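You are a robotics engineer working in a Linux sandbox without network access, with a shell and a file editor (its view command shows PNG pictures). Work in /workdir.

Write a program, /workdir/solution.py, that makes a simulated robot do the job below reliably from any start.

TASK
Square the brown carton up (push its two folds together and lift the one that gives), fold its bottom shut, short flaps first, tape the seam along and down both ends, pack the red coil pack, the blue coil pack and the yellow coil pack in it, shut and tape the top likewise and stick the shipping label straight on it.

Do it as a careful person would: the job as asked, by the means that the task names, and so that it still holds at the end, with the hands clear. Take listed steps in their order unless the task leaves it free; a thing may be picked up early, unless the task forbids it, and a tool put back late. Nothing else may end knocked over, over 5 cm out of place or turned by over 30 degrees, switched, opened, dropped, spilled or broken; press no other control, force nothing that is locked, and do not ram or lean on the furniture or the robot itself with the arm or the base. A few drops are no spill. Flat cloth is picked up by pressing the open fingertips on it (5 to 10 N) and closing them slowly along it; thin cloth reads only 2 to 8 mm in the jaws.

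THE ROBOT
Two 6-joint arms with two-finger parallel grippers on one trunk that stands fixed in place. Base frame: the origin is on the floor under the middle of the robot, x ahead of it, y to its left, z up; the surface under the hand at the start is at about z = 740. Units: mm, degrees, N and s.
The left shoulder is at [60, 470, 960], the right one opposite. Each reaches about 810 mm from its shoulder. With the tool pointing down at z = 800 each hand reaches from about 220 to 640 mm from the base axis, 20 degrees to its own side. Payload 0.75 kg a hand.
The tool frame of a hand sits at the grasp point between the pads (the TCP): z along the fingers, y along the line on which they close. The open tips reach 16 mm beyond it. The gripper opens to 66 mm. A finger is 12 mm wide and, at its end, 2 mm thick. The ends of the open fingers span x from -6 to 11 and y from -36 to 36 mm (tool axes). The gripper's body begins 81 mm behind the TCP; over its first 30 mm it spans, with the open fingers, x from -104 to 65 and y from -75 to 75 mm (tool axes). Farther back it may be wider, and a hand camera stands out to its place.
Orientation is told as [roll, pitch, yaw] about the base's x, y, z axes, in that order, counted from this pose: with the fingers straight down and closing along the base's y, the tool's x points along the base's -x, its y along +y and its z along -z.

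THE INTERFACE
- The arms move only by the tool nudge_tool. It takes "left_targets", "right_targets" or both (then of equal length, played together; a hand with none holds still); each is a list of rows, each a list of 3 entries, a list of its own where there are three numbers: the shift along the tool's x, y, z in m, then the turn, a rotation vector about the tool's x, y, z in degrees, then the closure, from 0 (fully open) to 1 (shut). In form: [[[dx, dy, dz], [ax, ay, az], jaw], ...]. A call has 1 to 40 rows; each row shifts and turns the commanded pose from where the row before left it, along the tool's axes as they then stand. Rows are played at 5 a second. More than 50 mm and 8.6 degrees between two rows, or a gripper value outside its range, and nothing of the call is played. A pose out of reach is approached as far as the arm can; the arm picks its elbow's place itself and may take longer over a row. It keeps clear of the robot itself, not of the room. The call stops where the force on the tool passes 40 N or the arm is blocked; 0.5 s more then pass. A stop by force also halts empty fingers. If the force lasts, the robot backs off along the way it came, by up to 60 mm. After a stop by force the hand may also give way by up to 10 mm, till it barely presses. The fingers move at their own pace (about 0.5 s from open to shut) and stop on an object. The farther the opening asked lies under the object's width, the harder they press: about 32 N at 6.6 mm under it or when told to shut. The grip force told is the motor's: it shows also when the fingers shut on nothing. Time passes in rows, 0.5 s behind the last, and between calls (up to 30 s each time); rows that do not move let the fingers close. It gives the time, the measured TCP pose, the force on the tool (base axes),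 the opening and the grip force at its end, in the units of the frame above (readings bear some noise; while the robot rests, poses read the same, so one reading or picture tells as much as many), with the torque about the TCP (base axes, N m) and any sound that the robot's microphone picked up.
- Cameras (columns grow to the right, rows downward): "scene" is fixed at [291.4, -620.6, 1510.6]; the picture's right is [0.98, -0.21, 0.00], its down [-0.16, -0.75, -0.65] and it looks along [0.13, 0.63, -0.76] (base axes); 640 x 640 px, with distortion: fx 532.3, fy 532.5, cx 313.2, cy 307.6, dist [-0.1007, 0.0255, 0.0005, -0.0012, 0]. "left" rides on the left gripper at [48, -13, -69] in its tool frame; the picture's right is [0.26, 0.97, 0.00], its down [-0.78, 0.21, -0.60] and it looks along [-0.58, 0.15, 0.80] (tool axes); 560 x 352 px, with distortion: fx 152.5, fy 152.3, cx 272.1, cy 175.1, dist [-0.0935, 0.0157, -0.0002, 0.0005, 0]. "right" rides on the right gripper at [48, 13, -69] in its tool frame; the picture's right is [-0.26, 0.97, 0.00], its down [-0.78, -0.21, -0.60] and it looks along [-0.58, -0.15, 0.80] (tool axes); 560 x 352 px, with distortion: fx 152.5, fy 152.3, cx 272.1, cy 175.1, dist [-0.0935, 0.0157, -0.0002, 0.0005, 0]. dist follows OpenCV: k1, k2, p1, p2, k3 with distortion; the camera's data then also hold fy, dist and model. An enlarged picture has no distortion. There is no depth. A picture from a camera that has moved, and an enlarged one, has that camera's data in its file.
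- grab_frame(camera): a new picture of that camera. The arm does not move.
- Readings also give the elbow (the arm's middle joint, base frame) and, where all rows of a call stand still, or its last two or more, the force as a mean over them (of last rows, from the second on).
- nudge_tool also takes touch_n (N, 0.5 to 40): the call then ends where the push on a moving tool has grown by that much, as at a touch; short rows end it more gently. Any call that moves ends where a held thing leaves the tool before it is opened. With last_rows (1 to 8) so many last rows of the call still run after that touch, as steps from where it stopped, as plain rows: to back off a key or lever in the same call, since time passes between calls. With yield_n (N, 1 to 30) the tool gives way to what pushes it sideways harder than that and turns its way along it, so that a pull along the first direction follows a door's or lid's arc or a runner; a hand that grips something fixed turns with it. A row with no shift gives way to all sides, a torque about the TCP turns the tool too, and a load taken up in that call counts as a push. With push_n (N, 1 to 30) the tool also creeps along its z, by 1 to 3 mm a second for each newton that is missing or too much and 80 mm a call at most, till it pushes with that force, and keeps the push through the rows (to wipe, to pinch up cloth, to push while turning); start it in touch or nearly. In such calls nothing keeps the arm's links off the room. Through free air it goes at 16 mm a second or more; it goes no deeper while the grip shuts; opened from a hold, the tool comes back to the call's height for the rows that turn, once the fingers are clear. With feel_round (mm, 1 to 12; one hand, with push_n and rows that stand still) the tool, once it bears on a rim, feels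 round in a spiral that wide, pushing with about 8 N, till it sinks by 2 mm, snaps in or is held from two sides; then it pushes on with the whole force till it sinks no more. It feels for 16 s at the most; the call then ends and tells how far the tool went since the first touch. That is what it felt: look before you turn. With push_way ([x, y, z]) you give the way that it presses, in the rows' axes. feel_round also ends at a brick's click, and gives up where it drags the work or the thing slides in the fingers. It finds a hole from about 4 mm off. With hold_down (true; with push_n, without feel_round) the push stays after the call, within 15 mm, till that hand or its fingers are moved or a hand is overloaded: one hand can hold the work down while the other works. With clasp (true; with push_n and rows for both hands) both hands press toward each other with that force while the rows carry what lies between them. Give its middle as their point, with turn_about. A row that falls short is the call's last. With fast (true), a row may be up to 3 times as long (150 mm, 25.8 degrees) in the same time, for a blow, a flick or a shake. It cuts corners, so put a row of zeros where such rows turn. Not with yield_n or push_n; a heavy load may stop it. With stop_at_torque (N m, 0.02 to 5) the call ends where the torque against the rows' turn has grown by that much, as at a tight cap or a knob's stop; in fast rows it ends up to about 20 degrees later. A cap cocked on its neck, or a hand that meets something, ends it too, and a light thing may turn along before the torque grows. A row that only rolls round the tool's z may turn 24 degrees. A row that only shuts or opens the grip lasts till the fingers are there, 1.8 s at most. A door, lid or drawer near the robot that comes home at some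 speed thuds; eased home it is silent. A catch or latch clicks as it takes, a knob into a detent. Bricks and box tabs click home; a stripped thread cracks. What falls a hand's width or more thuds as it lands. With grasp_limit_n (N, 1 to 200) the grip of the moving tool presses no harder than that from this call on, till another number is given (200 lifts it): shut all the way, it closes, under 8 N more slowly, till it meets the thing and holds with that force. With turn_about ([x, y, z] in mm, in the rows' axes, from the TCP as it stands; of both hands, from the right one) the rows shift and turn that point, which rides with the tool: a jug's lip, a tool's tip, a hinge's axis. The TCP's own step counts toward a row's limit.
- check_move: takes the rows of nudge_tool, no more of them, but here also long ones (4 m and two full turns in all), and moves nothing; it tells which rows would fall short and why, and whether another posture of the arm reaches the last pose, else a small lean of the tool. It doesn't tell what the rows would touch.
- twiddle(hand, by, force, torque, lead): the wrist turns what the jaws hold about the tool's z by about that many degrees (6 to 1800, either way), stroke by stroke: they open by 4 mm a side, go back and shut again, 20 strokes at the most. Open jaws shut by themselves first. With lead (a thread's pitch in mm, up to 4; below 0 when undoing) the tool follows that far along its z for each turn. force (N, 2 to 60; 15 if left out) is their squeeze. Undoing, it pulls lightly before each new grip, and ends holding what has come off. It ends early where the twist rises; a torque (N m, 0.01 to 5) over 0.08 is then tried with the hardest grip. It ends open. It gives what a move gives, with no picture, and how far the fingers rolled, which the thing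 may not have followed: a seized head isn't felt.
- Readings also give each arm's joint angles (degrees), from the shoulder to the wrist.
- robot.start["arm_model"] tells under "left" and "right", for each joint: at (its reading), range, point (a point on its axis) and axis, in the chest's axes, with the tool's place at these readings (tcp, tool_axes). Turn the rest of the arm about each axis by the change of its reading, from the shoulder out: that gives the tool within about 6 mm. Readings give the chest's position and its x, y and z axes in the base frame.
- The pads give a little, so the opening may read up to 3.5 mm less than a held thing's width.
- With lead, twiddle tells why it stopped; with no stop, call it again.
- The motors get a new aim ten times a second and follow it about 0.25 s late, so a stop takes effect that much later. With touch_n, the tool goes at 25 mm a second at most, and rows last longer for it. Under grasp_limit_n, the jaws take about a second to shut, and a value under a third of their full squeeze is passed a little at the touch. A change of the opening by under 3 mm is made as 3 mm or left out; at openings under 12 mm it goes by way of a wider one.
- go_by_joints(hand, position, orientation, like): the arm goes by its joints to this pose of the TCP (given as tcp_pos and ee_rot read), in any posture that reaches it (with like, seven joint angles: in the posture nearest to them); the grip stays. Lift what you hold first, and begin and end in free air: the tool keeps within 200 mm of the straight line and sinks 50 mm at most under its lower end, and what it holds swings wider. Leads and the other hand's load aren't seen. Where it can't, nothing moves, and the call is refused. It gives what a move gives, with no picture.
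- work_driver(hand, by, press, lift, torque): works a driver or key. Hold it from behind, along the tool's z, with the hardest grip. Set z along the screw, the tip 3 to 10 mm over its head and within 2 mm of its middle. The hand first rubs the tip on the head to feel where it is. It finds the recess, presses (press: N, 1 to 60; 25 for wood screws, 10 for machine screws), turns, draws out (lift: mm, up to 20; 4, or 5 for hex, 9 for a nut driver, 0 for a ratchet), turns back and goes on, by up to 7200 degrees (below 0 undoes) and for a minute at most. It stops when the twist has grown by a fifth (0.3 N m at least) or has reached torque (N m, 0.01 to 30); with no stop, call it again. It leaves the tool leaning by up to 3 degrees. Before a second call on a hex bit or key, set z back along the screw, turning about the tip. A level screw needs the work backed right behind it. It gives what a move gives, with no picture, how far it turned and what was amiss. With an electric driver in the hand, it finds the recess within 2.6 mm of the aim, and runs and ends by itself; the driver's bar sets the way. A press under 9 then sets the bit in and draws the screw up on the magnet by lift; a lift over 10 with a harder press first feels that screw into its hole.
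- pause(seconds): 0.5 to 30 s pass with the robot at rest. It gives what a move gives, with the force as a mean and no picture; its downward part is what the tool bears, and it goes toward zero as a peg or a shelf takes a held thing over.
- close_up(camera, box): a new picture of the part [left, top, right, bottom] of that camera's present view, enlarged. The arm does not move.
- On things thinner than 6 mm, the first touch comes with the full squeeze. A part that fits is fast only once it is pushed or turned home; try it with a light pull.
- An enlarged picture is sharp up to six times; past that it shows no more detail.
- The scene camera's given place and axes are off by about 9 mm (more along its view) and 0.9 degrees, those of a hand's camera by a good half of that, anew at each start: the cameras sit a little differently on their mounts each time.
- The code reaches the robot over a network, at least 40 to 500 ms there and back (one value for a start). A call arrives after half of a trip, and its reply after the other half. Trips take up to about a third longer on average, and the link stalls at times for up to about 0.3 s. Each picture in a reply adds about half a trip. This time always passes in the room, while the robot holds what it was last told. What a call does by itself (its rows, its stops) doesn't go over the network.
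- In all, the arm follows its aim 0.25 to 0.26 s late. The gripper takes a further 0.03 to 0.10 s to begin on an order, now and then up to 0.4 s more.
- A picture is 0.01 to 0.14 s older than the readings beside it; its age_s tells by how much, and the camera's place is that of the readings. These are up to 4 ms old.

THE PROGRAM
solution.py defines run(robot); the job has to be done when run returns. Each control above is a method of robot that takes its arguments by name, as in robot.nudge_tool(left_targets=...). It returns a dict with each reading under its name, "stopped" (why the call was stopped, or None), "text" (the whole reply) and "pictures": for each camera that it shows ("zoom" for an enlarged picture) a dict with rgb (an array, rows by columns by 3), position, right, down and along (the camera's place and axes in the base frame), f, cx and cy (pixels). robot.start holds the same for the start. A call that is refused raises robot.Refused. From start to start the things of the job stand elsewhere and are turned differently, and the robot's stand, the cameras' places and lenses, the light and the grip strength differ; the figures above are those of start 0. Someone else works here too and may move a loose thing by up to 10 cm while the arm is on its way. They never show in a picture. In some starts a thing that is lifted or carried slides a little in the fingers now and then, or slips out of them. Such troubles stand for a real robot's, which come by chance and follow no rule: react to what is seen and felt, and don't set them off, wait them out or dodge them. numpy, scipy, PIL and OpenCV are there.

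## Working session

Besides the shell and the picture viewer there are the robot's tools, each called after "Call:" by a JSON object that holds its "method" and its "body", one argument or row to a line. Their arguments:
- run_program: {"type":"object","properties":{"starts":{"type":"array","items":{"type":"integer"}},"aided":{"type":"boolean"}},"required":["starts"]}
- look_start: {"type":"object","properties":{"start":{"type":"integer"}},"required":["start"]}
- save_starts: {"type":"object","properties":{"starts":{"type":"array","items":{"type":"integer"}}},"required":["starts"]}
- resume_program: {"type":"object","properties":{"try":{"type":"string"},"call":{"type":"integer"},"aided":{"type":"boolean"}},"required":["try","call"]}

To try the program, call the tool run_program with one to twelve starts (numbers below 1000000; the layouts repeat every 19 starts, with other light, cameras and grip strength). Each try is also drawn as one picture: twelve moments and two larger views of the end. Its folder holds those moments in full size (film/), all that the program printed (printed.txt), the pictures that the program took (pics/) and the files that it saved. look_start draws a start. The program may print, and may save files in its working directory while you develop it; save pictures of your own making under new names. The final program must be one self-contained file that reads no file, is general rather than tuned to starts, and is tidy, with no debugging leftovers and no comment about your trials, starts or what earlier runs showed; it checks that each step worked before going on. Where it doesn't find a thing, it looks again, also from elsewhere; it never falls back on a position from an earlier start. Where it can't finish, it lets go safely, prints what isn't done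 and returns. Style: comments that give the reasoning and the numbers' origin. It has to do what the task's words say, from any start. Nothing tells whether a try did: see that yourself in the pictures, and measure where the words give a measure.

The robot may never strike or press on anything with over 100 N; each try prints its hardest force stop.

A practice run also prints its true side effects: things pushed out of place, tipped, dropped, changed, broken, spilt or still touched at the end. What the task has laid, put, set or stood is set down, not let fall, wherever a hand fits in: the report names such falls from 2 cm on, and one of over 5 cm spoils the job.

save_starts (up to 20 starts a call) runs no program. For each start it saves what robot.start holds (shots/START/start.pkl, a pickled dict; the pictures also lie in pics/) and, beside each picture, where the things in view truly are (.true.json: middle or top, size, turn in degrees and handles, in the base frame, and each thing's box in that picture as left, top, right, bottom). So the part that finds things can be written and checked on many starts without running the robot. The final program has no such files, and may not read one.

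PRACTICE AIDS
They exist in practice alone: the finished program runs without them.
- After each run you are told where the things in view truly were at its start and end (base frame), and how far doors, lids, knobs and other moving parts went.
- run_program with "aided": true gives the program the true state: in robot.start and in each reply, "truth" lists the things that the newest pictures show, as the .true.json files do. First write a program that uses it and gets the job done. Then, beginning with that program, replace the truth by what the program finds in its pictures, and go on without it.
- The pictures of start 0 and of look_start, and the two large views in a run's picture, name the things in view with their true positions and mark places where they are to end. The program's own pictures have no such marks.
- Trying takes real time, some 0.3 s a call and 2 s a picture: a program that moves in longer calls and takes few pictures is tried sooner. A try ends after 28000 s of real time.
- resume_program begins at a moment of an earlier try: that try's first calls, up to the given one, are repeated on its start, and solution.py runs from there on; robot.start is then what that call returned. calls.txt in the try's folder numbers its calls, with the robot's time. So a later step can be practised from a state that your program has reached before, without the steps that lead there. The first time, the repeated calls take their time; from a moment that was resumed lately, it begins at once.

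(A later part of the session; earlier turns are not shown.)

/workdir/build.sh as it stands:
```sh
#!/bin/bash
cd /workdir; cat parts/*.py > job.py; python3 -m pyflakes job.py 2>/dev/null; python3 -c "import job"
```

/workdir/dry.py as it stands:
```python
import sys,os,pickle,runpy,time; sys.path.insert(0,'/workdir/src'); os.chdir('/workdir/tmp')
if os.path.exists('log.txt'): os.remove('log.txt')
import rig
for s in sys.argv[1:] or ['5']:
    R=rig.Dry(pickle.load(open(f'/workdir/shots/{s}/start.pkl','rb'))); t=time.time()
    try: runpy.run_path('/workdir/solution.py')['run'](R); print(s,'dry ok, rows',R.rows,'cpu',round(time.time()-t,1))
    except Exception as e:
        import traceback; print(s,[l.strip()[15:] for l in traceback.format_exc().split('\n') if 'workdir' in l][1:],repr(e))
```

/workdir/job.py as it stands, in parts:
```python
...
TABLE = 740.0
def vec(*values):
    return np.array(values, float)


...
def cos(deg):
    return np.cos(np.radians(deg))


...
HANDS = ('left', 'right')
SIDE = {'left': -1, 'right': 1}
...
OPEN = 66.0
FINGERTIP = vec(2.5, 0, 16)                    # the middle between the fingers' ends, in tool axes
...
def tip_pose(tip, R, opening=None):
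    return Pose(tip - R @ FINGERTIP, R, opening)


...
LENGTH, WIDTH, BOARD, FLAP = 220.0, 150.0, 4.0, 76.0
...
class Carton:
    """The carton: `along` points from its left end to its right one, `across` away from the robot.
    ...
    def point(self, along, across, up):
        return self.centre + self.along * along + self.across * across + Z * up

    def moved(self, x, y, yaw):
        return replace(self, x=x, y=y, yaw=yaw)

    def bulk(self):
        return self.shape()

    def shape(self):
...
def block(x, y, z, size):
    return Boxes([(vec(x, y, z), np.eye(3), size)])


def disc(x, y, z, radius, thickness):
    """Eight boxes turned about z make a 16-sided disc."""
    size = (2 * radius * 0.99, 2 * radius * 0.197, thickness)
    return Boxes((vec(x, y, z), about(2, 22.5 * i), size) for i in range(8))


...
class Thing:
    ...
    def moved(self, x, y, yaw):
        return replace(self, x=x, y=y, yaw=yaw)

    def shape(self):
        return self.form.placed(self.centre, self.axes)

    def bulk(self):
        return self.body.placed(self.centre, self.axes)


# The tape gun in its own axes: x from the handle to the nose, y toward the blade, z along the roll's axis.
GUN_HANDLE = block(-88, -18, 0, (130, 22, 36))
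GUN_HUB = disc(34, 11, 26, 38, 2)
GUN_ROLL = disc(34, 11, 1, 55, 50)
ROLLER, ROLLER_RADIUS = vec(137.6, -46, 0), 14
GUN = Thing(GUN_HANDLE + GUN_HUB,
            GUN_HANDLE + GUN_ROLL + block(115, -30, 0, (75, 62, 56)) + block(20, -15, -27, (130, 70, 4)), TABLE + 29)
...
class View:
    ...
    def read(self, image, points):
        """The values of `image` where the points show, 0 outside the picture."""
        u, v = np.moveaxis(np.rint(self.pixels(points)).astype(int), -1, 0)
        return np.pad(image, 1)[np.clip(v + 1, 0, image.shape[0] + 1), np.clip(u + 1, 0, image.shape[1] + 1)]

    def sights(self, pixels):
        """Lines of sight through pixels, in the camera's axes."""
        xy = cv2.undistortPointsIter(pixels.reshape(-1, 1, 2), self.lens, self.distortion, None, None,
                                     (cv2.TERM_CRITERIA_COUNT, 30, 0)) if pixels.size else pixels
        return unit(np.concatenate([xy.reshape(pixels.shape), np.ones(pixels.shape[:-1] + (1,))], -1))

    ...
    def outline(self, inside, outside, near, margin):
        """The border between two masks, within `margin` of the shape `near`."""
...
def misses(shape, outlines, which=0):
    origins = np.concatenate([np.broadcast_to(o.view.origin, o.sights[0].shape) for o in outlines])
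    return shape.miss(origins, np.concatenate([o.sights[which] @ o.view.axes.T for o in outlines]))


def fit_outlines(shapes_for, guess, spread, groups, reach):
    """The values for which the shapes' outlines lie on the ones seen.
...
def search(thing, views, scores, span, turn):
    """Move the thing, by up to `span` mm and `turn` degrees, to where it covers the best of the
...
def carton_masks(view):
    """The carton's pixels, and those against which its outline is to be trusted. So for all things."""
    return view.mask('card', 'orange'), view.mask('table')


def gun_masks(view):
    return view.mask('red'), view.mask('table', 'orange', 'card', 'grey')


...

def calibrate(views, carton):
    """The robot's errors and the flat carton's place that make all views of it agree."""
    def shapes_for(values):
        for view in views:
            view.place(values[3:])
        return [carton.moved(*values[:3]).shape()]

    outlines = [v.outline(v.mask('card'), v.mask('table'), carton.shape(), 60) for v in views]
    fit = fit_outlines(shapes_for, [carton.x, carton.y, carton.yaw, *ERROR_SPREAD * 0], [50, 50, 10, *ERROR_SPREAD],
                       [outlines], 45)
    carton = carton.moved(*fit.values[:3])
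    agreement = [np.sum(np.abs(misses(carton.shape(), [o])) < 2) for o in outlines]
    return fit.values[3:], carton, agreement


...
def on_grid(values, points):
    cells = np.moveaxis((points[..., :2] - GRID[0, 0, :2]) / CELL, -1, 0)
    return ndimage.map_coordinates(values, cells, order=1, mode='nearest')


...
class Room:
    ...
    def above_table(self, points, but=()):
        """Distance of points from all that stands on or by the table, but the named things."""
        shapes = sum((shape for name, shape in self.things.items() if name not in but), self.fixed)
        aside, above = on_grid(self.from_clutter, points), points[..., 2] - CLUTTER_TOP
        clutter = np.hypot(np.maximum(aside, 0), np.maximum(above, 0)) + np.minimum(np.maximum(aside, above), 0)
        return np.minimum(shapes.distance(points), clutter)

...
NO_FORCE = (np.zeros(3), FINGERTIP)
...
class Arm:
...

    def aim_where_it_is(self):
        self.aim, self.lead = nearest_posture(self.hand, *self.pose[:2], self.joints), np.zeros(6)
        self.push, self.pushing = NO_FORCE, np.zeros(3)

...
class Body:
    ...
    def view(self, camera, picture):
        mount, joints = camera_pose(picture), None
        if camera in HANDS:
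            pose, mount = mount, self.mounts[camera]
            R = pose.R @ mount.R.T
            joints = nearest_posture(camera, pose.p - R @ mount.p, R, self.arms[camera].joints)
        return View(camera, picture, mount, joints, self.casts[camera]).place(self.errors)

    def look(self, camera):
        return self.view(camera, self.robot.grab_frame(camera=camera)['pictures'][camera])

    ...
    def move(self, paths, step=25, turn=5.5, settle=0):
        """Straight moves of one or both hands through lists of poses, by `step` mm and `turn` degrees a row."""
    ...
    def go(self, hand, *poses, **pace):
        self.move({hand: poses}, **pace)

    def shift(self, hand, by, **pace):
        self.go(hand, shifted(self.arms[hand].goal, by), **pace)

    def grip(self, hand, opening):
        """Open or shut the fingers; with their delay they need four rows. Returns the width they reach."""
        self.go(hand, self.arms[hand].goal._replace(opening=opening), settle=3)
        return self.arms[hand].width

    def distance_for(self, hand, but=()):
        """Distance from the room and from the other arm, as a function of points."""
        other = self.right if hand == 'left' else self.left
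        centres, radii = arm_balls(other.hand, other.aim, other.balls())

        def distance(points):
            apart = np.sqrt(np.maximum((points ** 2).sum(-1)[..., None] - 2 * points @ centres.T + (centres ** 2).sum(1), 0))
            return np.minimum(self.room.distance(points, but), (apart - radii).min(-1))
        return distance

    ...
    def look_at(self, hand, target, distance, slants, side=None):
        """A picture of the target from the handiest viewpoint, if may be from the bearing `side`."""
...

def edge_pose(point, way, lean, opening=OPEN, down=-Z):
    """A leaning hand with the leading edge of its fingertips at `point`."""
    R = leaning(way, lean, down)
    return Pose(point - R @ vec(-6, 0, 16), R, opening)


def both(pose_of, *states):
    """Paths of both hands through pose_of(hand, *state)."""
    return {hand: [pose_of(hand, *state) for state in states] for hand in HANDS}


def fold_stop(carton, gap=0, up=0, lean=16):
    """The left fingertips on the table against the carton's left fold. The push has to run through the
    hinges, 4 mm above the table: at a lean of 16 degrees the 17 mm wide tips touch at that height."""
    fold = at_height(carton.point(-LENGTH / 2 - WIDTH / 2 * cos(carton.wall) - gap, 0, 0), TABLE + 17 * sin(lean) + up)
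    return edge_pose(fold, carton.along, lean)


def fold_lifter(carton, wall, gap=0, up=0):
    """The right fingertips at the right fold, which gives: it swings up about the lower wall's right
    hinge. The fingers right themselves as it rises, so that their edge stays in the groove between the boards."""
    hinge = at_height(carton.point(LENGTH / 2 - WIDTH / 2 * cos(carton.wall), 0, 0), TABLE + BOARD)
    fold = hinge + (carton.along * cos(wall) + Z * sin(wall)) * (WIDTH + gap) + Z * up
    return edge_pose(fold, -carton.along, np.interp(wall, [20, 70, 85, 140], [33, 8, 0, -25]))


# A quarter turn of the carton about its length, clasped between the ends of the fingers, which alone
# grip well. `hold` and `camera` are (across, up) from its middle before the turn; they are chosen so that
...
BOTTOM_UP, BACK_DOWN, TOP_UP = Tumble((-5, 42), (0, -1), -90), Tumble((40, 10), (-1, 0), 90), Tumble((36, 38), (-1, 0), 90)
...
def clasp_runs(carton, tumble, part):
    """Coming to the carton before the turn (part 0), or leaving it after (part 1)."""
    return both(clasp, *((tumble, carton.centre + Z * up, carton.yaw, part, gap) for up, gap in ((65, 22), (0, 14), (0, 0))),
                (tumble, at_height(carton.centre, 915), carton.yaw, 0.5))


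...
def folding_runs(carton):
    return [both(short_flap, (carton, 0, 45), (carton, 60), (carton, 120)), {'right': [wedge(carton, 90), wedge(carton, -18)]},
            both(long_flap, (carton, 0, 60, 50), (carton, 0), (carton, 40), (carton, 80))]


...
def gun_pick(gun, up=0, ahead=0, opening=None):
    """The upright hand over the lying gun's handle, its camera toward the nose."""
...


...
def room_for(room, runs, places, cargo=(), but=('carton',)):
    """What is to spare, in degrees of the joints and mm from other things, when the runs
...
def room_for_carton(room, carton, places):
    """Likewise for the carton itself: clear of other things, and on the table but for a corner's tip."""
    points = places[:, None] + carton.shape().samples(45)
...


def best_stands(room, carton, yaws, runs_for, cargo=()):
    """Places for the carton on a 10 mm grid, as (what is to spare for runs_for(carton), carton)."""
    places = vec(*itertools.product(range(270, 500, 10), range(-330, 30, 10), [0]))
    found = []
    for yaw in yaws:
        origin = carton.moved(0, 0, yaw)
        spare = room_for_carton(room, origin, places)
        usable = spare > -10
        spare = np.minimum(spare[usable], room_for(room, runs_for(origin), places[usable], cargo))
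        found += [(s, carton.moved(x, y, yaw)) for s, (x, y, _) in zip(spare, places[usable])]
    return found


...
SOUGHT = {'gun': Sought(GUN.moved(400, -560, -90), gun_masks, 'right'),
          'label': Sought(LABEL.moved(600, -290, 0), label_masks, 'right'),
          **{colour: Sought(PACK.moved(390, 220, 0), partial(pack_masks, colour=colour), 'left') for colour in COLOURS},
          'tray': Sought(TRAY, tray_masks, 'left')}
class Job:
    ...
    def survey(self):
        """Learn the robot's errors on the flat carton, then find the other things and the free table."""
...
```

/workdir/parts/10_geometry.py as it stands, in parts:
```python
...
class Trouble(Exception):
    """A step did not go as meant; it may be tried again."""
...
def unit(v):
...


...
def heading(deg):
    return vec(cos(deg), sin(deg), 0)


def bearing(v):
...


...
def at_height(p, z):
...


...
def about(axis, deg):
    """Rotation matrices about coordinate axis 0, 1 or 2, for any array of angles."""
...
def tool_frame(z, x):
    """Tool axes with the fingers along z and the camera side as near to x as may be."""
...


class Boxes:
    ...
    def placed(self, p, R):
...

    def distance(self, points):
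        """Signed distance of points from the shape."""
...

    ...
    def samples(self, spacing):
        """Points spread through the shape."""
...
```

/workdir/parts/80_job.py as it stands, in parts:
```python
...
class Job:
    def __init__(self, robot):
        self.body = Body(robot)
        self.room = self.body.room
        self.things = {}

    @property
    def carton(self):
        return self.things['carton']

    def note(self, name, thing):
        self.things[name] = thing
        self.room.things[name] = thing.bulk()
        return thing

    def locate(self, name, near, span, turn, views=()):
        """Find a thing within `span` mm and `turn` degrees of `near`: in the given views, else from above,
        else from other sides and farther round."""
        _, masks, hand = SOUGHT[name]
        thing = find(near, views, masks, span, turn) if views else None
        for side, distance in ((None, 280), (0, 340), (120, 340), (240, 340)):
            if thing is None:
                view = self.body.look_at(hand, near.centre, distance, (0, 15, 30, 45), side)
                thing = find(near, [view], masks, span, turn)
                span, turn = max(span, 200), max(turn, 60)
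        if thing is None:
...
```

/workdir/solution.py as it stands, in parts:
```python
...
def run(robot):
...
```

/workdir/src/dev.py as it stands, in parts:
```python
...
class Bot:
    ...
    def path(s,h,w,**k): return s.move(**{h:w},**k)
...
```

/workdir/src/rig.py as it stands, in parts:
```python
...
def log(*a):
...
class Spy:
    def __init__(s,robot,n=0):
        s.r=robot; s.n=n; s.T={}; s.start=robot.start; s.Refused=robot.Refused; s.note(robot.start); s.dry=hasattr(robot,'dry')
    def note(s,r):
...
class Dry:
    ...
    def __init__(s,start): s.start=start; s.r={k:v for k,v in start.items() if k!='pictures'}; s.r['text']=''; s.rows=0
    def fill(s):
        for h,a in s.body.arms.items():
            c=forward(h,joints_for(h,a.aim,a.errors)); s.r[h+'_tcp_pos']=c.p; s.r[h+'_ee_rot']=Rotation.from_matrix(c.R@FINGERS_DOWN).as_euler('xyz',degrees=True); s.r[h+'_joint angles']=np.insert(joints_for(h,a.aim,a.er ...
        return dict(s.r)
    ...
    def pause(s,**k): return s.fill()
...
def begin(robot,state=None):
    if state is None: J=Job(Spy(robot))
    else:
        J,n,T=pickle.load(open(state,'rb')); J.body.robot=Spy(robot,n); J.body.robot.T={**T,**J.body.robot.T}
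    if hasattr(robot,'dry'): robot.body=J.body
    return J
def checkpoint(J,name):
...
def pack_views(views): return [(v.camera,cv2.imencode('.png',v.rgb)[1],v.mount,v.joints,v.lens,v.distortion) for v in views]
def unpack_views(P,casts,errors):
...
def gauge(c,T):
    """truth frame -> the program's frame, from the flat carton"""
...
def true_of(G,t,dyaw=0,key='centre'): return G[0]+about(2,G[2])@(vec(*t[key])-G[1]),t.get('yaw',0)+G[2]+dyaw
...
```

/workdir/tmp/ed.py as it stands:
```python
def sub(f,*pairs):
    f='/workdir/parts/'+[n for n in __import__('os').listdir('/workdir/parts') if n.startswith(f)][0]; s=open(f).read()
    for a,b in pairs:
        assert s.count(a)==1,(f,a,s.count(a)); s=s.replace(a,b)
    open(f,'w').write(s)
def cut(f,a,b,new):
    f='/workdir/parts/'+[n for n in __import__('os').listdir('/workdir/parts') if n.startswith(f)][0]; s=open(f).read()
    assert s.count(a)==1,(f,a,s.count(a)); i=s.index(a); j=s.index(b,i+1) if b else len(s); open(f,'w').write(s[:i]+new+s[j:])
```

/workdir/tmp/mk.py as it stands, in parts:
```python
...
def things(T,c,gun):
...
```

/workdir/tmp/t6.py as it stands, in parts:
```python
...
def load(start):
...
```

View /workdir/tmp/z.png

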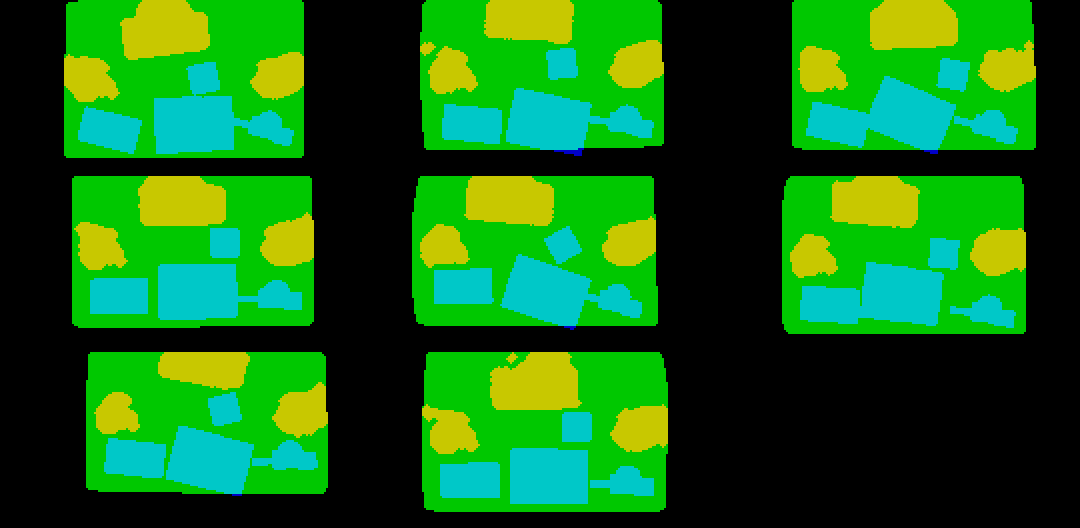

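```bash
cd /workdir
cat > tmp/t12.py <<'E'
"""gun model offsets vs truth"""
import sys; sys.path.insert(0,'/workdir/src')
from rig import *
R=[]
for s in (0,1,3,7,8,13,14,15):
    D=pickle.load(open(f'/workdir/runs/069_start{s}/survey.pkl','rb')); T=D['things']; G=gauge(T['carton'],D['T'])
    if 'red tape gun' not in D['T']: continue
    V=[v for v in unpack_views(D['views'],D['casts'],D['errors']) if v.camera=='right']; p,a=true_of(G,D['T']['red tape gun']); g=GUN.moved(*p[:2],a)
    O=[v.outline(*gun_masks(v),g.shape(),15) for v in V]
    f=lambda x:[(block(x[0],x[1],0,(x[2],x[3],x[4]))+disc(x[5],x[6],x[7],x[8],2)).placed(g.centre,g.axes)]
    F=fit_outlines(f,(-88,-18,130,22,36,34,11,26,38),[5]*9,[O],8); print(s,F.values,F.support); R.append(F.values)
print(np.mean(R,0),np.std(R,0))
E
python3 tmp/t12.py; ls runs/057_start5/pics | tail -30 | tr '\n' ' '; cat runs/054_start5/solution.py; cat runs/065_start5/solution.py
```

```text
0 [-86.7 -17.6 128.2  18.7  31.   36.8   9.9  26.4  37.8] 1230
1 [-87.2 -15.9 127.7  18.7  31.   36.   10.4  26.2  37.3] 1235
3 [-85.6 -18.6 126.9  17.4  31.9  37.6   8.2  25.4  37.6] 975
7 [-86.8 -16.5 127.   19.   31.5  35.3  10.4  27.1  37.7] 915
8 [-87.3 -17.1 129.7  19.3  30.6  36.6   9.8  27.2  38. ] 987
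13 [-85.8 -15.7 126.3  19.3  31.8  38.1  12.2  25.4  37.7] 1115
14 [-86.7 -19.1 126.9  17.9  31.1  34.8   5.6  27.2  37.5] 738
15 [-86.3 -17.4 127.7  18.7  31.6  36.4   9.8  26.8  37.5] 968
[-86.6 -17.2 127.6  18.6  31.3  36.5   9.5  26.5  37.6] [0.6 1.1 1.  0.6 0.4 1.  1.8 0.7 0.2]
191_scene.json 191_scene.png 193_scene.json 193_scene.png 195_scene.json 195_scene.png 197_scene.json 197_scene.png 199_scene.json 199_scene.png 200_zoom.json 200_zoom.png 202_scene.json 202_scene.png 204_scene.json 204_scene.png 206_scene.json 206_scene.png 208_scene.json 208_scene.png 209_zoom.json 209_zoom.png 223_right.json 223_right.png 225_left.json 225_left.png 235_scene.json 235_scene.png 237_zoom.json 237_zoom.png import sys; sys.path.insert(0,'/workdir/src')
from steps import *
def run(robot):
    b=Bot(robot,'/workdir/runs/042_start5/state_shut.pkl'); M,K=b.extra['pose']
    swivel(b,M,K,V(372,-180,866),-33,(40,20)); M,K=carton(b); t=Top(M,K); e,f,O=t.e,t.f,t.O+4*Z
    g=rot(Z,-8)@e; L=lambda s,z,w=66: fork(O+e*s-f*8+Z*(z+6),g,50,np.cross(Z,g),0,0,w)
    b.travel(left=[L(-60,85),L(-60,0)],above=1010)
    b.go('left',*L(-60,40),step=6); b.push['left']=(-Z*4,TIP); b.go('left',*L(-60,5),step=6); b.angles('5')
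    b.push['left']=(-Z*8,TIP); b.go('left',*L(-60,0),step=8,settle=4); b.angles('flat'); b.show('left'); b.save('held')
    take_gun(b); b.look('right')
    H=b.held() if type(robot).__name__!='Dry' else hold(72,(28,-15.4,82)); b.load['right']=(4.5,H[1]+H[0]@V(-112,51,0)); d=-e; G=lambda s,z,lean: gun_pose(H,O+d*s+Z*z,d,lean)
    def st(tag):
        b.look('scene'); r,A=gun_state(b); r=r-O; c=V(*b.T['brown carton']['centre'])+f*77-M; p,R=b.pose('right'); x=p+R@H[1]-O; p,R=fk('right',ik('right',*b.cmd['right'],b.qg['right'])[0]+b.off['right']); y=p+R@H[1]-O
        log(f'[{b.n}]',tag,'roller',V(r@d,r@f,r[2]),'read',V(x@d,x@f,x[2]),'cmd',V(y@d,y@f,y[2]).round(),'lean',round(math.degrees(math.atan2(A[:,0]@d,-A[2,0]))),'roll',round(math.degrees(math.asin(A[2,2]))),'w',b.width('right'),'carton',V(c@d,c@f,c[2]).round(),b.T['brown carton']['yaw'])
    def go(s,z,l,Fd,Fz,**k):
        b.push['right']=(d*Fd-Z*Fz,H[1]); b.go('right',*G(s,z,l),step=4,**k); st(f'{s} {z} {l} F {Fd} {Fz}')
    b.travel(right=[G(-170,-30,0),G(-128,-35,0),G(-128,0,0),G(0,14,-35),G(128,14,-62),G(128,-35,-62)],above=1080)
    go(-140,-35,0,0,0); b.save('ready'); go(-128,-35,0,0,0)
    for F in (2,4,6,8,10): go(-128,-35,0,F,0,settle=3)
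    go(-128,-12,0,10,0); go(-128,-12,0,0,0,settle=3); b.snap(O-d*114-Z*30,130)
import sys; sys.path.insert(0,'/workdir/src')
from steps import *
def lab(b,tag):
    t=b.T['shipping label']; p,R=b.pose('right'); log(b.n,tag,t['centre'],t['yaw'],t['tilt'],t['foot_top_z'],'in tool',R.T@(V(*t['centre'])-p),'tip',p+R@V(2.5,0,16),'w',b.width('right'),'F',b.force('right').round(),b.heard)
def run(robot):
    b=Bot(robot,'/workdir/runs/064_start5/state_held.pkl'); C=V(450,-110,753); a=hd(7); s=np.cross(Z,a)
    def H(along,up,w,pitch=40):
        R=frame(a*cos(pitch)-Z*sin(pitch),x=s); return C+a*along+Z*up-R[:,2]*16-R[:,0]*2.5,R,1-w/66
    b.move(left=(V(330,200,1000),None))
    b.go('right',*H(-3,130,0)); b.go('right',*H(-3,100,0),step=10,settle=1); b.snap(C+Z*40,260); lab(b,'above')
    for up in (75,55,30,4):
        b.go('right',*H(57-math.sqrt(98**2-up**2),up,0),step=4,settle=1); b.snap(C+Z*20,220); lab(b,up)
    b.save('laid')
    b.go('right',*H(-41,6,8),settle=3); b.snap(C,220); lab(b,'open')
    for al in (-52,-66,-90):
        b.go('right',*H(al,7,8),step=3,settle=1); b.snap(C,220); lab(b,al)
    b.save('left')
```

```bash
cd /workdir && cat > tmp/e2.py <<'E'
import sys; sys.path.insert(0,'/workdir/tmp')
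from ed import *
cut('30','GUN_HANDLE = ','ROLLER, ROLLER_RADIUS','''GUN_HANDLE = block(-86.5, -17, 0, (128, 19, 31))
GUN_HUB = disc(36.5, 9.5, 25.5, 37.7, 2)
GUN_ROLL = disc(36.5, 9.5, 1, 55, 50)
''')
sub('40',('''def calibrate(views, carton):''','''def find_carton(carton, views, span=0):
    """The carton as the views show it, and the share of its outline that this explains. It is sought within
    `span` mm of where it was expected; each hinge is first tried through its range."""
    def carton_for(values):
        return replace(carton.moved(*values[:3]), wall=values[3], flaps=tuple(values[4:]))

    def misfit(values):
        return np.minimum(np.abs(misses(carton_for(values).shape(), outlines)), 10).sum() + np.abs(values - guess).sum() / 2

    masks = [carton_masks(view) for view in views]
    if span:
        carton = search(carton, views, [inside - 2.0 * outside for inside, outside in masks], span, span / 3)[0]
    outlines = [view.outline(*pair, carton.shape(), 60) for view, pair in zip(views, masks)]
    count = sum(o.sights.shape[1] for o in outlines)
    if count < 60:
        return carton, 0
    values = guess = vec(carton.x, carton.y, carton.yaw, carton.wall, *carton.flaps)
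    for reach in (25, 10):
        for i, angles in enumerate([range(2, 125, 6)] + [range(0, 95, 6)] * 4, 3):
            trials = [values] + [np.r_[values[:i], angle, values[i + 1:]] for angle in angles]
            values = min(trials, key=misfit)
        fit = fit_outlines(lambda v: [carton_for(v).shape()], values, (15, 15, 8, 8, 8, 8, 8, 8), [outlines], reach)
        values = fit.values
    return carton_for(values), fit.support / count


def calibrate(views, carton):'''))
sub('60',('''    def distance_for(self''','''    def relax(self):
        """Have both hands stop pressing with their next move."""
        self.left.push = self.right.push = NO_FORCE

    def distance_for(self'''),
('''    def aim_where_it_is(self):''','''    @property
    def tip(self):
        pose = self.pose
        return pose.p + pose.R @ FINGERTIP

    @property
    def offset(self):
        """How far the fingertips are from their goal: what they touch is not quite where it was thought."""
        goal = self.goal
        return self.tip - goal.p - goal.R @ FINGERTIP

    def aim_where_it_is(self):'''))
sub('70',('''def edge_pose(point, way, lean, opening=OPEN, down=-Z):''','''TIP_EDGE = vec(-6, 0, 16)


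def edge_pose(point, way, lean, opening=OPEN, down=-Z):'''),("R @ vec(-6, 0, 16), R, opening)","R @ TIP_EDGE, R, opening)"),
('''def fold_stop(''','''def carton_presser(carton, up=0):
    """The open right fingers upright on the middle of the flat carton, to drag it."""
    return tip_pose(at_height(carton.point(-30, 0, 0), TABLE + 12 + up), tool_frame(-Z, carton.along), OPEN)


def fold_stop('''),
('''# A quarter turn of the carton''','''def squaring_runs(carton):
    walls = np.linspace(carton.wall, OVERBENT, 8)
    return [{'left': [fold_stop(carton, 12, 60), fold_stop(carton), fold_stop(carton, lean=30)],
             'right': [fold_lifter(carton, carton.wall, 12, 60), *(fold_lifter(carton, wall) for wall in walls)]}]


def opened(carton, wall=90):
    """The lying carton with its end walls at another angle and its lower wall where it was."""
    centre = carton.point(WIDTH / 2 * (cos(wall) - cos(carton.wall)), 0, 0)
    return replace(carton, x=centre[0], y=centre[1], wall=wall)


# A quarter turn of the carton'''),
('''def carton_presser''','''OVERBENT = 136                                 # the walls spring back by 46 degrees, and do not bend farther than this


def carton_presser'''))
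cut('70','def best_stands',None,'''def stands(room, carton, yaws, runs_for, cargo=()):
    """Places for the carton on a 10 mm grid, as (what is to spare for runs_for(carton), carton)."""
    places = vec(*itertools.product(range(270, 500, 10), range(-360, 30, 10), [0]))
    found = []
    for yaw in yaws:
        origin = carton.moved(0, 0, yaw)
        spare = room_for_carton(room, origin, places)
        usable = spare > -10
        spare = np.minimum(spare[usable], room_for(room, runs_for(origin), places[usable], cargo))
        found += [(s, carton.moved(x, y, yaw)) for s, (x, y, _) in zip(spare, places[usable])]
    return found


def best_stand(candidates, near, weight=0.03):
    """The roomiest stand; each mm of way from `near` counts as `weight` against it, each degree as twice that."""
    def merit(candidate):
        spare, carton = candidate
        return spare - weight * (math.hypot(carton.x - near.x, carton.y - near.y) + 2 * abs(carton.yaw - near.yaw))

    if not candidates:
        raise Trouble('the table has no room for the carton')
    return max(candidates, key=merit)[1]


def gun_berth(room, gun, carton):
    """Where to slide the gun so that its handle is out of the hands' way: swung toward the robot
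    about the roll, which carries the weight and so stays well on the table."""
    hub = GUN_HUB.centres[0]
    others = ('gun', 'carton')
    found = []
    for turn, x, y in itertools.product(range(0, 61, 10), range(-60, 61, 20), range(-100, 1, 20)):
        roll = gun.centre + gun.axes @ hub + vec(x, y, 0)
        berth = gun.moved(*(roll - about(2, gun.yaw + turn) @ hub)[:2], gun.yaw + turn)
        points = berth.bulk().samples(40)
        spare = min(room.above_table(points, others).min() - 30, -on_grid(room.from_table, roll[None])[0] - 70,
                    room_for(room, [{'right': [gun_pick(berth)]}], np.zeros((1, 3)), but=others)[0])
        found.append((min(spare, 15) + 0.1 * carton.shape().distance(points).min(), berth))
    return max(found, key=lambda entry: entry[0])[1]


''')
E
python3 tmp/e2.py && cat >> parts/80_job.py <<'E'

    def measure(self, expected=None, views=None):
        """Look at the carton from both its ends, and take note of its place and its hinges' angles."""
        body, carton = self.body, expected or self.carton
        self.note('carton', carton)
        for span, aside in ((0, 20), (130, -30), (200, 60)):
            views = views or [body.look_at(hand, carton.centre, 350, (25, 35, 45), carton.yaw + 90 * (1 - SIDE[hand]) - SIDE[hand] * aside)
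                              for hand in HANDS] + [body.look('scene')]
            found, self.share = find_carton(carton, views, span)
            if self.share > 0.7:
                return self.note('carton', found)
            views = None
        raise Trouble('the carton does not look as it should')

    def approach(self, run):
        """Bring the hands to the first poses of their runs, and make sure that nobody has moved the carton meanwhile."""
        for hand, poses in run.items():
            self.body.approach(hand, poses)
        before = self.carton
        views = [self.body.look(camera) for camera in (*HANDS, 'scene')]
        found, self.share = find_carton(before, views)
        if self.share < 0.5 or np.linalg.norm(found.centre - before.centre) > 12:
            raise Trouble('the carton has been moved')

    # ------------------------------------------------------------------------ squaring it up

    def grip_gun(self):
        """Take the lying gun's handle between the fingers."""
        body = self.body
        gun = self.locate('gun', self.things['gun'], 130, 40)
        body.approach('right', [gun_pick(gun, 90, opening=OPEN), gun_pick(gun)])
        seen = self.locate('gun', gun, 130, 40, [body.look('right')])
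        if np.linalg.norm(seen.centre - gun.centre) > 15:
            raise Trouble('the gun has been moved')
        body.go('right', gun_pick(gun, 30))
        body.go('right', gun_pick(gun), step=8, settle=1)
        if not 14 < body.grip('right', 0) < 28:
            raise Trouble("the fingers missed the gun's handle")
        return gun

    def release_gun(self, gun):
        self.body.grip('right', 54)
        self.body.go('right', gun_pick(gun, 110))
        found = self.locate('gun', gun, 130, 40, [self.body.look('right')])
        if np.linalg.norm(found.centre - gun.centre) > 25 or abs(found.yaw - gun.yaw) > 15:
            raise Trouble('the gun does not lie where it was to')

    def slide_gun(self, target):
        gun = self.grip_gun()
        self.body.go('right', gun_pick(target, 1), step=8, turn=3, settle=1)
        self.release_gun(target)

    def drag_carton(self):
        """Drag the flat carton to where both hands have room to square it and to take it up."""
        def runs(carton):
            return [*squaring_runs(carton), clasp_runs(opened(carton), BOTTOM_UP, 0)]

        body = self.body
        candidates = stands(self.room, self.carton, range(-100, -79, 5), runs)
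        for _ in range(3):
            carton = self.carton
            target = best_stand(candidates, carton)
            here, there = (room_for(self.room, runs(c), np.zeros((1, 3)))[0] for c in (carton, target))
            if here > min(there - 5, 10):
                return
            self.approach({'right': [carton_presser(carton, 70), carton_presser(carton), carton_presser(target)]})
            body.go('right', carton_presser(carton, 8))
            body.right.push = (-Z * 8, FINGERTIP)
            body.go('right', carton_presser(carton), step=4, settle=3)
            body.right.push = (unit(target.centre - carton.centre) * 3 - Z * 8, FINGERTIP)
            body.go('right', carton_presser(target), step=6, turn=2, settle=1)
            body.relax()
            body.go('right', carton_presser(target, 12), step=3)
            body.go('right', carton_presser(target, 70))
            self.measure(target)

    def square(self):
        """Push the folds together till the right one gives, and swing it up and well past the right angle."""
        body, carton = self.body, self.carton
        start = carton.wall
        self.approach(squaring_runs(carton)[0])
        for gap, step in ((8, 10), (-7, 3)):
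            body.move({'left': [fold_stop(carton, gap, -2)], 'right': [fold_lifter(carton, start, gap, -3)]}, step=step)
        body.right.push = (-carton.along * 12, TIP_EDGE)
        body.move({hand: [arm.goal] for hand, arm in body.arms.items()}, settle=3)
        # Each hand was sent 7 mm into its fold and is held back by that much; the rest is the carton's own shift.
        left, right = (arm.offset @ carton.along for arm in body.arms.values())
        if not 4 < right - left < 26:
            raise Trouble('the fingers are not on the folds')
        carton = carton.moved(*carton.point((left + right) / 2, 0, 0)[:2], carton.yaw)
        # (angle to reach, N toward the hinge, N round it). Pressing toward the hinge keeps the fingers in the
        # fold and the carton on the table; the left hand leans away from its wall, and leaves before it is met.
        for end, inward, onward in ((12, 16, 0), (30, 10, 0), (50, 8, 0), (72, 8, 0), (90, 6, 0), (110, 5, 0), (126, 4, 3), (OVERBENT, 3, 5)):
            if end > start:
                walls = np.linspace(start, end, 6)[1:]
                spoke = about(2, carton.yaw) @ about(1, -walls[2])
                body.right.push = (spoke @ vec(-inward, 0, onward), TIP_EDGE)
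                paths = {'right': [fold_lifter(carton, wall) for wall in walls]}
                if end == 50:
                    paths['left'] = [fold_stop(carton, -2, 0, lean) for lean in np.linspace(16, 30, 5)]
                if end == 90:
                    body.go('left', fold_stop(carton, 25, 30, 30), fold_stop(carton, 145, 190, 30))
                body.move(paths, step=6)
                if body.right.offset @ spoke[:, 0] < -9:
                    raise Trouble('the fingers slipped off the fold')
                start = end
        body.pause(10)                         # the creases take a few seconds to set
        body.relax()
        body.go('right', *(fold_lifter(carton, wall) for wall in range(130, 84, -5)), step=8)
        body.shift('right', carton.along * 90 + Z * 20)
        if abs(self.measure(opened(carton)).wall - 90) > 7:
            raise Trouble('the carton is not square')

    def tumble(self, tumble, after):
        """Give the carton a quarter turn in the air, and set it down as `after`."""
        body, before = self.body, self.carton
        coming, leaving = clasp_runs(before, tumble, 0), clasp_runs(after, tumble, 1)
        self.approach({hand: coming[hand] + leaving[hand][::-1] for hand in HANDS})
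        start, end = before.centre, after.centre
        for gap, step in ((14, 12), (0, 8)):
            body.move(both(clasp, (tumble, start, before.yaw, 0, gap)), step=step)
        for hand, arm in body.arms.items():
            arm.push = (-SIDE[hand] * heading((before.yaw + after.yaw) / 2) * 10 + Z * 1.1, FINGERTIP)
        body.move(both(clasp, (tumble, start, before.yaw)), settle=4)
        if abs((body.right.offset - body.left.offset) @ before.along) > 12:
            raise Trouble('the fingers are not on the end walls')
        # At 915 the flaps' tips swing clear of the table.
        way = [(at_height(start, max(start[2] + 30, 880)), before.yaw, 0)]
        way += [(at_height(start + (end - start) * t, 915 if t < 1 else max(end[2] + 30, 860)), before.yaw + (after.yaw - before.yaw) * t, t)
                for t in np.linspace(0, 1, 7)[1:]]
        body.move(both(clasp, *((tumble, *stage) for stage in way)), step=10, turn=4)
        body.move(both(clasp, (tumble, end - Z * 4, after.yaw, 1)), step=6, settle=1)
        body.relax()
        body.move(both(clasp, (tumble, end, after.yaw, 1, 12), (tumble, end + Z * 70, after.yaw, 1, 25)), step=8)
        self.measure(after)
E
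./build.sh && cat >> src/rig.py <<'E'
def truecarton(J):
    """truth in the program's frame: centre, yaw, wall, hinge angles"""
    s=J.body.robot
    if s.dry or not s.T: return ''
    T={n[13:]:s.T[n] for n in s.seen if n.startswith('brown carton')}; G=J.G
    ang={k.replace(' flap','').replace(' wall','').replace('bottom','B').replace('top','T').replace(' ',''):round(next(v for q,v in t.items() if 'turn' in q or 'angle' in q)) for k,t in T.items() if 'flap' in k or k in('left wall','right wall')} if 0 else ''
    if 'left wall' in T and 'right wall' in T:
        l,r=(true_of(G,T[k])[0] for k in('left wall','right wall')); return f"true {(l+r)/2} {bearing(r-l):.1f} {ang}"
    return 'true ? '+str(list(T))
def cs(c): return f"({c.x:.1f},{c.y:.1f}) {c.yaw:.1f} w{c.wall:.0f} f{vec(*c.flaps).round().astype(int)}"
def watch(J):
    """log each measurement"""
    def wrap(c,views,span=0):
        f,share=_fc(c,views,span); J.body.robot.views=views
        log(f'[{J.body.robot.n}] seen',cs(f),f'{share:.2f}','d',(f.centre-c.centre)[:2].round(),truecarton(J))
        pickle.dump(dict(views=pack_views(views),casts=J.body.casts,errors=J.body.errors,expected=c,found=f,T={n:J.body.robot.T[n] for n in J.body.robot.seen}),open(f'm{J.body.robot.n:03d}.pkl','wb'))
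        return f,share
    job.find_carton=wrap
    if J.body.robot.dry:
        job.find_carton=lambda c,v,span=0:(c,1); job.find=lambda t,*a:t
_fc=job.find_carton
E
python3 - <<'E'
import json,glob
d=json.load(open(glob.glob('/workdir/shots/0/pics/*scene.true.json')[0])); d=d if isinstance(d,list) else d['things']
print([t for t in d if t['name'] in('brown carton left wall','brown carton')])
E
```

```text
[{'name': 'brown carton', 'centre': [365.0, -100.0, 742.0], 'size': [220.0, 101.0, 4.0], 'yaw': -88.0, 'tilt': 0, 'foot_top_z': [740.0, 744.0]}, {'name': 'brown carton left wall', 'centre': [363.0, -65.0, 749.0], 'moves': 'turns', 'axis': [-1.0, -0.04, 0.0], 'pivot': [366.0, -140.0, 749.0], 'now': 2.0, 'shut_open': [90.0, 0.0], 'box': [250, 311, 322, 388]}]
```

```bash
cd /workdir && python3 - <<'E'
s=open('src/rig.py').read()
i=s.index("    ang={k.replace"); j=s.index("    if 'left wall' in T")
s=s[:i]+"    ang=' '.join(''.join(w[0] for w in k.split()[:2]).replace('fb','Fb').replace('ft','Ft')+str(round(t['now'])) for k,t in sorted(T.items(),key=lambda a:a[0].split()[1:2]) if 'now' in t and k not in('back wall','right wall'))\n"+s[j:]
s=s.replace("    return 'true ? '+str(list(T))","    return 'true ? '+ang")
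s+='''
def resume(robot,run,name):
    import re
    J=begin(robot,f'/workdir/runs/{run}/state_{name}.pkl')
    if not hasattr(J,'G'): J.G=gauge(J.carton,J.body.robot.T)
    for k in SOUGHT:
        t=J.things[k]; J.things[k]=SOUGHT[k].thing.moved(t.x,t.y,t.yaw)
    watch(J); return J
def guarded(J,f):
    try: f()
    except Trouble as e:
        log('TROUBLE',e,[l.strip().split(', ',1)[1] for l in traceback.format_exc().split('\\n') if 'job.py' in l])
        if J.body.robot.dry: raise
'''
s=s.replace("    def fill(s):\n","    def fill(s):\n        s.r['stopped']=None\n").replace("s.r[h+'_gripper_width']=a.opening","s.r[h+'_gripper_width']=max(a.opening,22)")
s=s.replace("    if J.body.robot.dry:\n        job.find_carton","    if J.body.robot.dry:\n        job.Trouble_=Trouble\n        job.find_carton")
open('src/rig.py','w').write(s)
s=open('dry.py').read()
s=s.replace("for s in sys.argv[1:] or ['5']:","import job,re\n# in a dry run the checks on what was felt are switched off\nsrc=open('/workdir/job.py').read(); i=src.index('class Job:')\nexec(compile(src[:i].count('\\n')*'\\n'+re.sub(r\"raise Trouble\\(f?['\\\"][^\\n]*(fingers|tape|hand|label|not s|does not l)[^\\n]*\\)\\n\",'pass\\n',src[i:]),'/workdir/job.py','exec'),job.__dict__); rig.Job=job.Job\nfor s in sys.argv[1:] or ['5']:\n    os.environ['START']=s")
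open('dry.py','w').write(s)
E
cat > solution.py <<'E'
import sys; sys.path.insert(0,'/workdir/src')
from rig import *
def run(robot):
    J=resume(robot,'069_start'+os.environ.get('START','14'),'survey'); b=J.body
    def steps():
        berth=gun_berth(J.room,J.things['gun'],J.carton); g=J.things['gun']; J.gun_home=g; log('gun',vec(g.x,g.y,g.yaw),'->',vec(berth.x,berth.y,berth.yaw),'carton',cs(J.carton))
        J.slide_gun(berth); g=J.things['gun']; log('gun now',vec(g.x,g.y,g.yaw)); checkpoint(J,'parked')
        J.drag_carton(); checkpoint(J,'dragged')
        J.square(); checkpoint(J,'square')
        c=J.carton; after=best_stand(stands(J.room,Carton(0,0,-90,False),(-90,-80),lambda c:[clasp_runs(c,BOTTOM_UP,1),*folding_runs(c)]),c); log('stand',cs(after))
        J.tumble(BOTTOM_UP,after); checkpoint(J,'bottomup')
    guarded(J,steps)
E
for s in 14 0 1 3 7 8 13 15; do python3 dry.py $s; grep -v checkp tmp/log.txt | cut -c1-200; done
```

```text
14 ["path('/workdir/solution.py')['run'](R); print(s,'dry ok, rows',R.rows,'cpu',round(time.time()-t,1))", 'solution.py", line 12, in run', 'src/rig.py", line 99, in guarded', 'solution.py", line 7, in steps', 'job.py", line 1423, in slide_gun', 'job.py", line 938, in go', 'job.py", line 932, in move'] Trouble('the right arm cannot follow its path')
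gun [ 472.4 -622.8  -85.4] -> [ 387.8 -751.4  -25.4] carton (448.3,-254.4) -104.4 w2 f[0 0 0 0]
TROUBLE the right arm cannot follow its path ['line 1423, in slide_gun', 'line 938, in go', 'line 932, in move']
0 dry ok, rows 501 cpu 3.6
gun [ 371.8 -514.4 -104.4] -> [ 379.2 -613.4  -44.4] carton (372.6,-175.8) -88.0 w2 f[0 0 0 0]
gun now [ 379.2 -613.4  -44.4]
stand (370.0,-110.0) -90.0 w90 f[0 0 0 0]
1 dry ok, rows 514 cpu 3.8
gun [ 396.3 -508.5  -97.4] -> [ 349.4 -605.5  -47.4] carton (383.3,-147.7) -101.3 w2 f[0 0 0 0]
gun now [ 349.4 -605.5  -47.4]
stand (380.0,-90.0) -90.0 w90 f[0 0 0 0]
3 dry ok, rows 493 cpu 3.6
gun [ 379.3 -532.8 -103.6] -> [ 330.6 -646.7  -53.6] carton (416.4,-157.6) -112.8 w2 f[0 0 0 0]
gun now [ 330.6 -646.7  -53.6]
stand (330.0,-80.0) -90.0 w90 f[0 0 0 0]
7 dry ok, rows 480 cpu 3.6
gun [ 398.1 -553.5  -89.6] -> [ 417.  -668.3  -49.6] carton (415.7,-194.9) -89.6 w2 f[0 0 0 0]
gun now [ 417.  -668.3  -49.6]
stand (330.0,-80.0) -90.0 w90 f[0 0 0 0]
8 dry ok, rows 523 cpu 3.7
gun [ 385.6 -457.3 -102. ] -> [ 353.8 -577.6  -42. ] carton (412.4,-136.0) -108.2 w2 f[0 0 0 0]
gun now [ 353.8 -577.6  -42. ]
stand (380.0,-90.0) -90.0 w90 f[0 0 0 0]
13 dry ok, rows 517 cpu 3.6
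gun [ 326.6 -517.2  -96. ] -> [ 360.  -614.8  -46. ] carton (402.7,-114.8) -97.3 w2 f[0 0 0 0]
gun now [ 360.  -614.8  -46. ]
stand (370.0,-100.0) -90.0 w90 f[0 0 0 0]
15 dry ok, rows 516 cpu 3.6
gun [ 351.2 -510.1  -89.8] -> [ 350.  -624.8  -49.8] carton (371.7,-152.5) -90.1 w2 f[0 0 0 0]
gun now [ 350.  -624.8  -49.8]
stand (370.0,-110.0) -90.0 w90 f[0 0 0 0]
```

```bash
cd /workdir && cat > tmp/e3.py <<'E'
import sys; sys.path.insert(0,'/workdir/tmp')
from ed import *
sub('70',("range(0, 61, 10), range(-60, 61, 20)","range(0, 51, 10), range(-60, 61, 20)"),("[{'right': [gun_pick(berth)]}]","[{'right': [gun_pick(gun), gun_pick(berth)]}]"),
("found.append((min(spare, 15) + 0.1 * carton.shape().distance(points).min(), berth))","found.append((min(spare, 20) + 0.1 * min(carton.shape().distance(points).min(), 150) - 0.02 * (turn + math.hypot(x, y)), berth))"))
E
python3 tmp/e3.py; ./build.sh; for s in 14 0 8 3; do python3 dry.py $s; grep -v checkp tmp/log.txt | cut -c1-200; done
```

```text
14 dry ok, rows 476 cpu 3.3
gun [ 472.4 -622.8  -85.4] -> [ 436.3 -673.8  -55.4] carton (448.3,-254.4) -104.4 w2 f[0 0 0 0]
gun now [ 436.3 -673.8  -55.4]
stand (390.0,-150.0) -90.0 w90 f[0 0 0 0]
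0 dry ok, rows 498 cpu 3.5
gun [ 371.8 -514.4 -104.4] -> [ 362.9 -608.   -54.4] carton (372.6,-175.8) -88.0 w2 f[0 0 0 0]
gun now [ 362.9 -608.   -54.4]
stand (370.0,-110.0) -90.0 w90 f[0 0 0 0]
8 dry ok, rows 497 cpu 3.6
gun [ 385.6 -457.3 -102. ] -> [ 357.4 -532.   -52. ] carton (412.4,-136.0) -108.2 w2 f[0 0 0 0]
gun now [ 357.4 -532.   -52. ]
stand (380.0,-90.0) -90.0 w90 f[0 0 0 0]
3 dry ok, rows 485 cpu 3.4
gun [ 379.3 -532.8 -103.6] -> [ 350.6 -566.7  -53.6] carton (416.4,-157.6) -112.8 w2 f[0 0 0 0]
gun now [ 350.6 -566.7  -53.6]
stand (330.0,-80.0) -90.0 w90 f[0 0 0 0]
```

Call:
{"method": "resume_program", "body": {
  "try": "069_start14",
  "call": 42,
  "aided": true
}}

```text
start 14: the program crashed; ended at 222 s after 58 calls; force stops 1, the hardest at 47 N; side effects: order carton back is still touched; order carton back bottom is still touched; picture: runs/070_start14/film.png
truly, at the start (base frame, mm): brown carton middle [472.0, -173.0, 742.0], turned -104.0 degrees; red coil pack middle [475.0, 210.0, 766.0], turned -95.0 degrees; brown carton inside top [429.0, -163.0, 818.0], turned -104.0 degrees; blue coil pack middle [465.0, 123.0, 766.0], turned -97.0 degrees; yellow coil pack middle [455.0, 35.0, 766.0], turned -94.0 degrees; shipping label middle [683.0, -325.0, 815.0], turned -75.0 degrees; brown carton back bottom flap middle [351.0, -298.0, 751.0], turned to 0.0 degrees (shut 90.0, open 0.0); brown carton front bottom flap middle [386.0, -152.0, 742.0], turned to 0.0 degrees (shut 90.0, open 0.0); brown carton left bottom flap middle [398.0, -119.0, 748.0], turned to 0.0 degrees (shut 90.0, open 0.0); brown carton back wall middle [437.0, -319.0, 751.0], turned to 178.0 degrees (shut 90.0, open 0.0); brown carton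 left wall middle [481.0, -139.0, 748.0], turned to 2.0 degrees (shut 90.0, open 0.0); grey pack tray middle [465.0, 123.0, 747.0], turned -96.0 degrees; brown carton back top flap middle [523.0, -340.0, 751.0], turned to 0.0 degrees (shut 90.0, open 0.0); brown carton front top flap middle [559.0, -194.0, 742.0], turned to 0.0 degrees (shut 90.0, open 0.0); brown carton left top flap middle [563.0, -159.0, 748.0], turned to 0.0 degrees (shut 90.0, open 0.0); label feeder middle [708.0, -318.0, 777.0], turned -75.0 degrees
truly, at the end (base frame, mm): brown carton middle [393.0, -160.0, 742.0], turned -82.0 degrees; red coil pack middle [475.0, 210.0, 766.0], turned -95.0 degrees; blue coil pack middle [465.0, 123.0, 766.0], turned -97.0 degrees; yellow coil pack middle [456.0, 38.0, 766.0], turned -91.0 degrees; shipping label middle [683.0, -325.0, 815.0], turned -75.0 degrees; brown carton left wall middle [379.0, -63.0, 818.0], turned to 78.9 degrees (shut 90.0, open 0.0); brown carton left bottom flap middle [295.0, -76.0, 818.0], turned to 1.3 degrees (shut 90.0, open 0.0); brown carton right wall middle [411.0, -285.0, 817.0], turned to 78.9 degrees (shut 90.0, open 0.0); brown carton right bottom flap middle [327.0, -297.0, 817.0], turned to -0.1 degrees (shut 90.0, open 0.0); brown carton back wall middle [397.0, -188.0, 893.0], turned to 101.1 degrees (shut 90.0, open 0.0); brown carton back bottom flap middle [309.0, -201.0, 890.0], turned to 3.6 degrees (shut 90.0, open 0.0); brown carton right top flap middle [495.0, -273.0, 817.0], turned to 0.0 degrees (shut 90.0, open 0.0); brown carton left top flap middle [463.0, -52.0, 817.0], turned to 1.3 degrees (shut 90.0, open 0.0); brown carton back top flap middle [485.0, -176.0, 893.0], turned to -1.0 degrees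 (shut 90.0, open 0.0); grey pack tray middle [465.0, 123.0, 747.0], turned -96.0 degrees; brown carton front top flap middle [481.0, -147.0, 743.0], turned to 1.3 degrees (shut 90.0, open 0.0)
truly, parts that move: brown carton back bottom flap turns from 90 (shut) to 0 (open) degrees: 0 at the start, 0 to 3.7 on the way, 3.6 at the end; brown carton front bottom flap turns from 90 (shut) to 0 (open) degrees: 0 at the start, 0 to 0.5 on the way, 0.5 at the end; brown carton left bottom flap turns from 90 (shut) to 0 (open) degrees: 0 at the start, -0.1 to 2.6 on the way, 1.3 at the end; brown carton back wall turns from 90 (shut) to 0 (open) degrees: 178 at the start, 45 to 178 on the way, 101.1 at the end; brown carton left wall turns from 90 (shut) to 0 (open) degrees: 2 at the start, 2 to 135 on the way, 78.9 at the end; brown carton back top flap turns from 90 (shut) to 0 (open) degrees: 0 at the start, -1.1 to 0 on the way, -1 at the end; brown carton front top flap turns from 90 (shut) to 0 (open) degrees: 0 at the start, 0 to 1.6 on the way, 1.3 at the end; brown carton left top flap turns from 90 (shut) to 0 (open) degrees: 0 at the start, 0 to 1.3 on the way, 1.3 at the end
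Traceback (most recent call last):
  File "solution.py", line 12, in run
    guarded(J,steps)
    ~~~~~~~^^^^^^^^^
  File "/workdir/src/rig.py", line 99, in guarded
    try: f()
         ~^^
  File "solution.py", line 11, in steps
    J.tumble(BOTTOM_UP,after); checkpoint(J,'bottomup')
    ~~~~~~~~^^^^^^^^^^^^^^^^^
  File "/workdir/job.py", line 1494, in tumble
    body.move(both(clasp, (tumble, start, before.yaw, 0, gap)), step=step)
    ~~~~~~~~~^^^^^^^^^^^^^^^^^^^^^^^^^^^^^^^^^^^^^^^^^^^^^^^^^^^^^^^^^^^^^
  File "/workdir/job.py", line 935, in move
    self.play({arm: track[1:] + track[-1:] * settle for arm, track in tracks.items()})
    ~~~~~~~~~^^^^^^^^^^^^^^^^^^^^^^^^^^^^^^^^^^^^^^^^^^^^^^^^^^^^^^^^^^^^^^^^^^^^^^^^^
  File "/workdir/job.py", line 917, in play
    self.call('nudge_tool', tracks, **{f'{arm.hand}_targets': rows[arm][first:first + ROWS] for arm in tracks})
    ~~~~~~~~~^^^^^^^^^^^^^^^^^^^^^^^^^^^^^^^^^^^^^^^^^^^^^^^^^^^^^^^^^^^^^^^^^^^^^^^^^^^^^^^^^^^^^^^^^^^^^^^^^^
  File "/workdir/job.py", line 884, in call
    raise Stopped(reply['stopped'] or 'a pose was out of reach')
job.Stopped: stopped in row 6 (right hand): the force on the tool passed its limit at 47 N (the readings are from after the stop); the commanded pose is now the measured one
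```

```bash
cd /workdir && sed -i "s/s.dry=hasattr(robot,'dry')/s.dry=isinstance(robot,Dry)/; s/if hasattr(robot,'dry'): robot.body/if isinstance(robot,Dry): robot.body/" src/rig.py && cat runs/070_start14/log.txt | cut -c1-250; grep -n "dry" src/rig.py | cut -c1-150
```

```text
gun [ 472.4 -622.8  -85.4] -> [ 436.3 -673.8  -55.4] carton (448.3,-254.4) -104.4 w2 f[0 0 0 0]
gun now [ 436.3 -673.8  -55.4]
## checkpoint parked call 53 t None
## checkpoint dragged call 67 t None
## checkpoint square call 92 t None
stand (390.0,-150.0) -90.0 w90 f[0 0 0 0]
[100] !! ['stopped in row 6 (right hand): the force on the tool passed its limit at 47 N (the readings are from after the stop); the commanded pose is now the measured one']
TROUBLE stopped in row 6 (right hand): the force on the tool passed its limit at 47 N (the readings are from after the stop); the commanded pose is now the measured one ['line 1494, in tumble', 'line 935, in move', 'line 917, in play', 'line 884, in 
1:"""dev rig around job.py: logging, truth, checkpoints, dry runs"""
13:        s.r=robot; s.n=n; s.T={}; s.start=robot.start; s.Refused=robot.Refused; s.note(robot.start); s.dry=isinstance(robot,Dry)
26:    dry=True
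71:    if s.dry or not s.T: return ''
86:    if J.body.robot.dry:
102:        if J.body.robot.dry: raise
```

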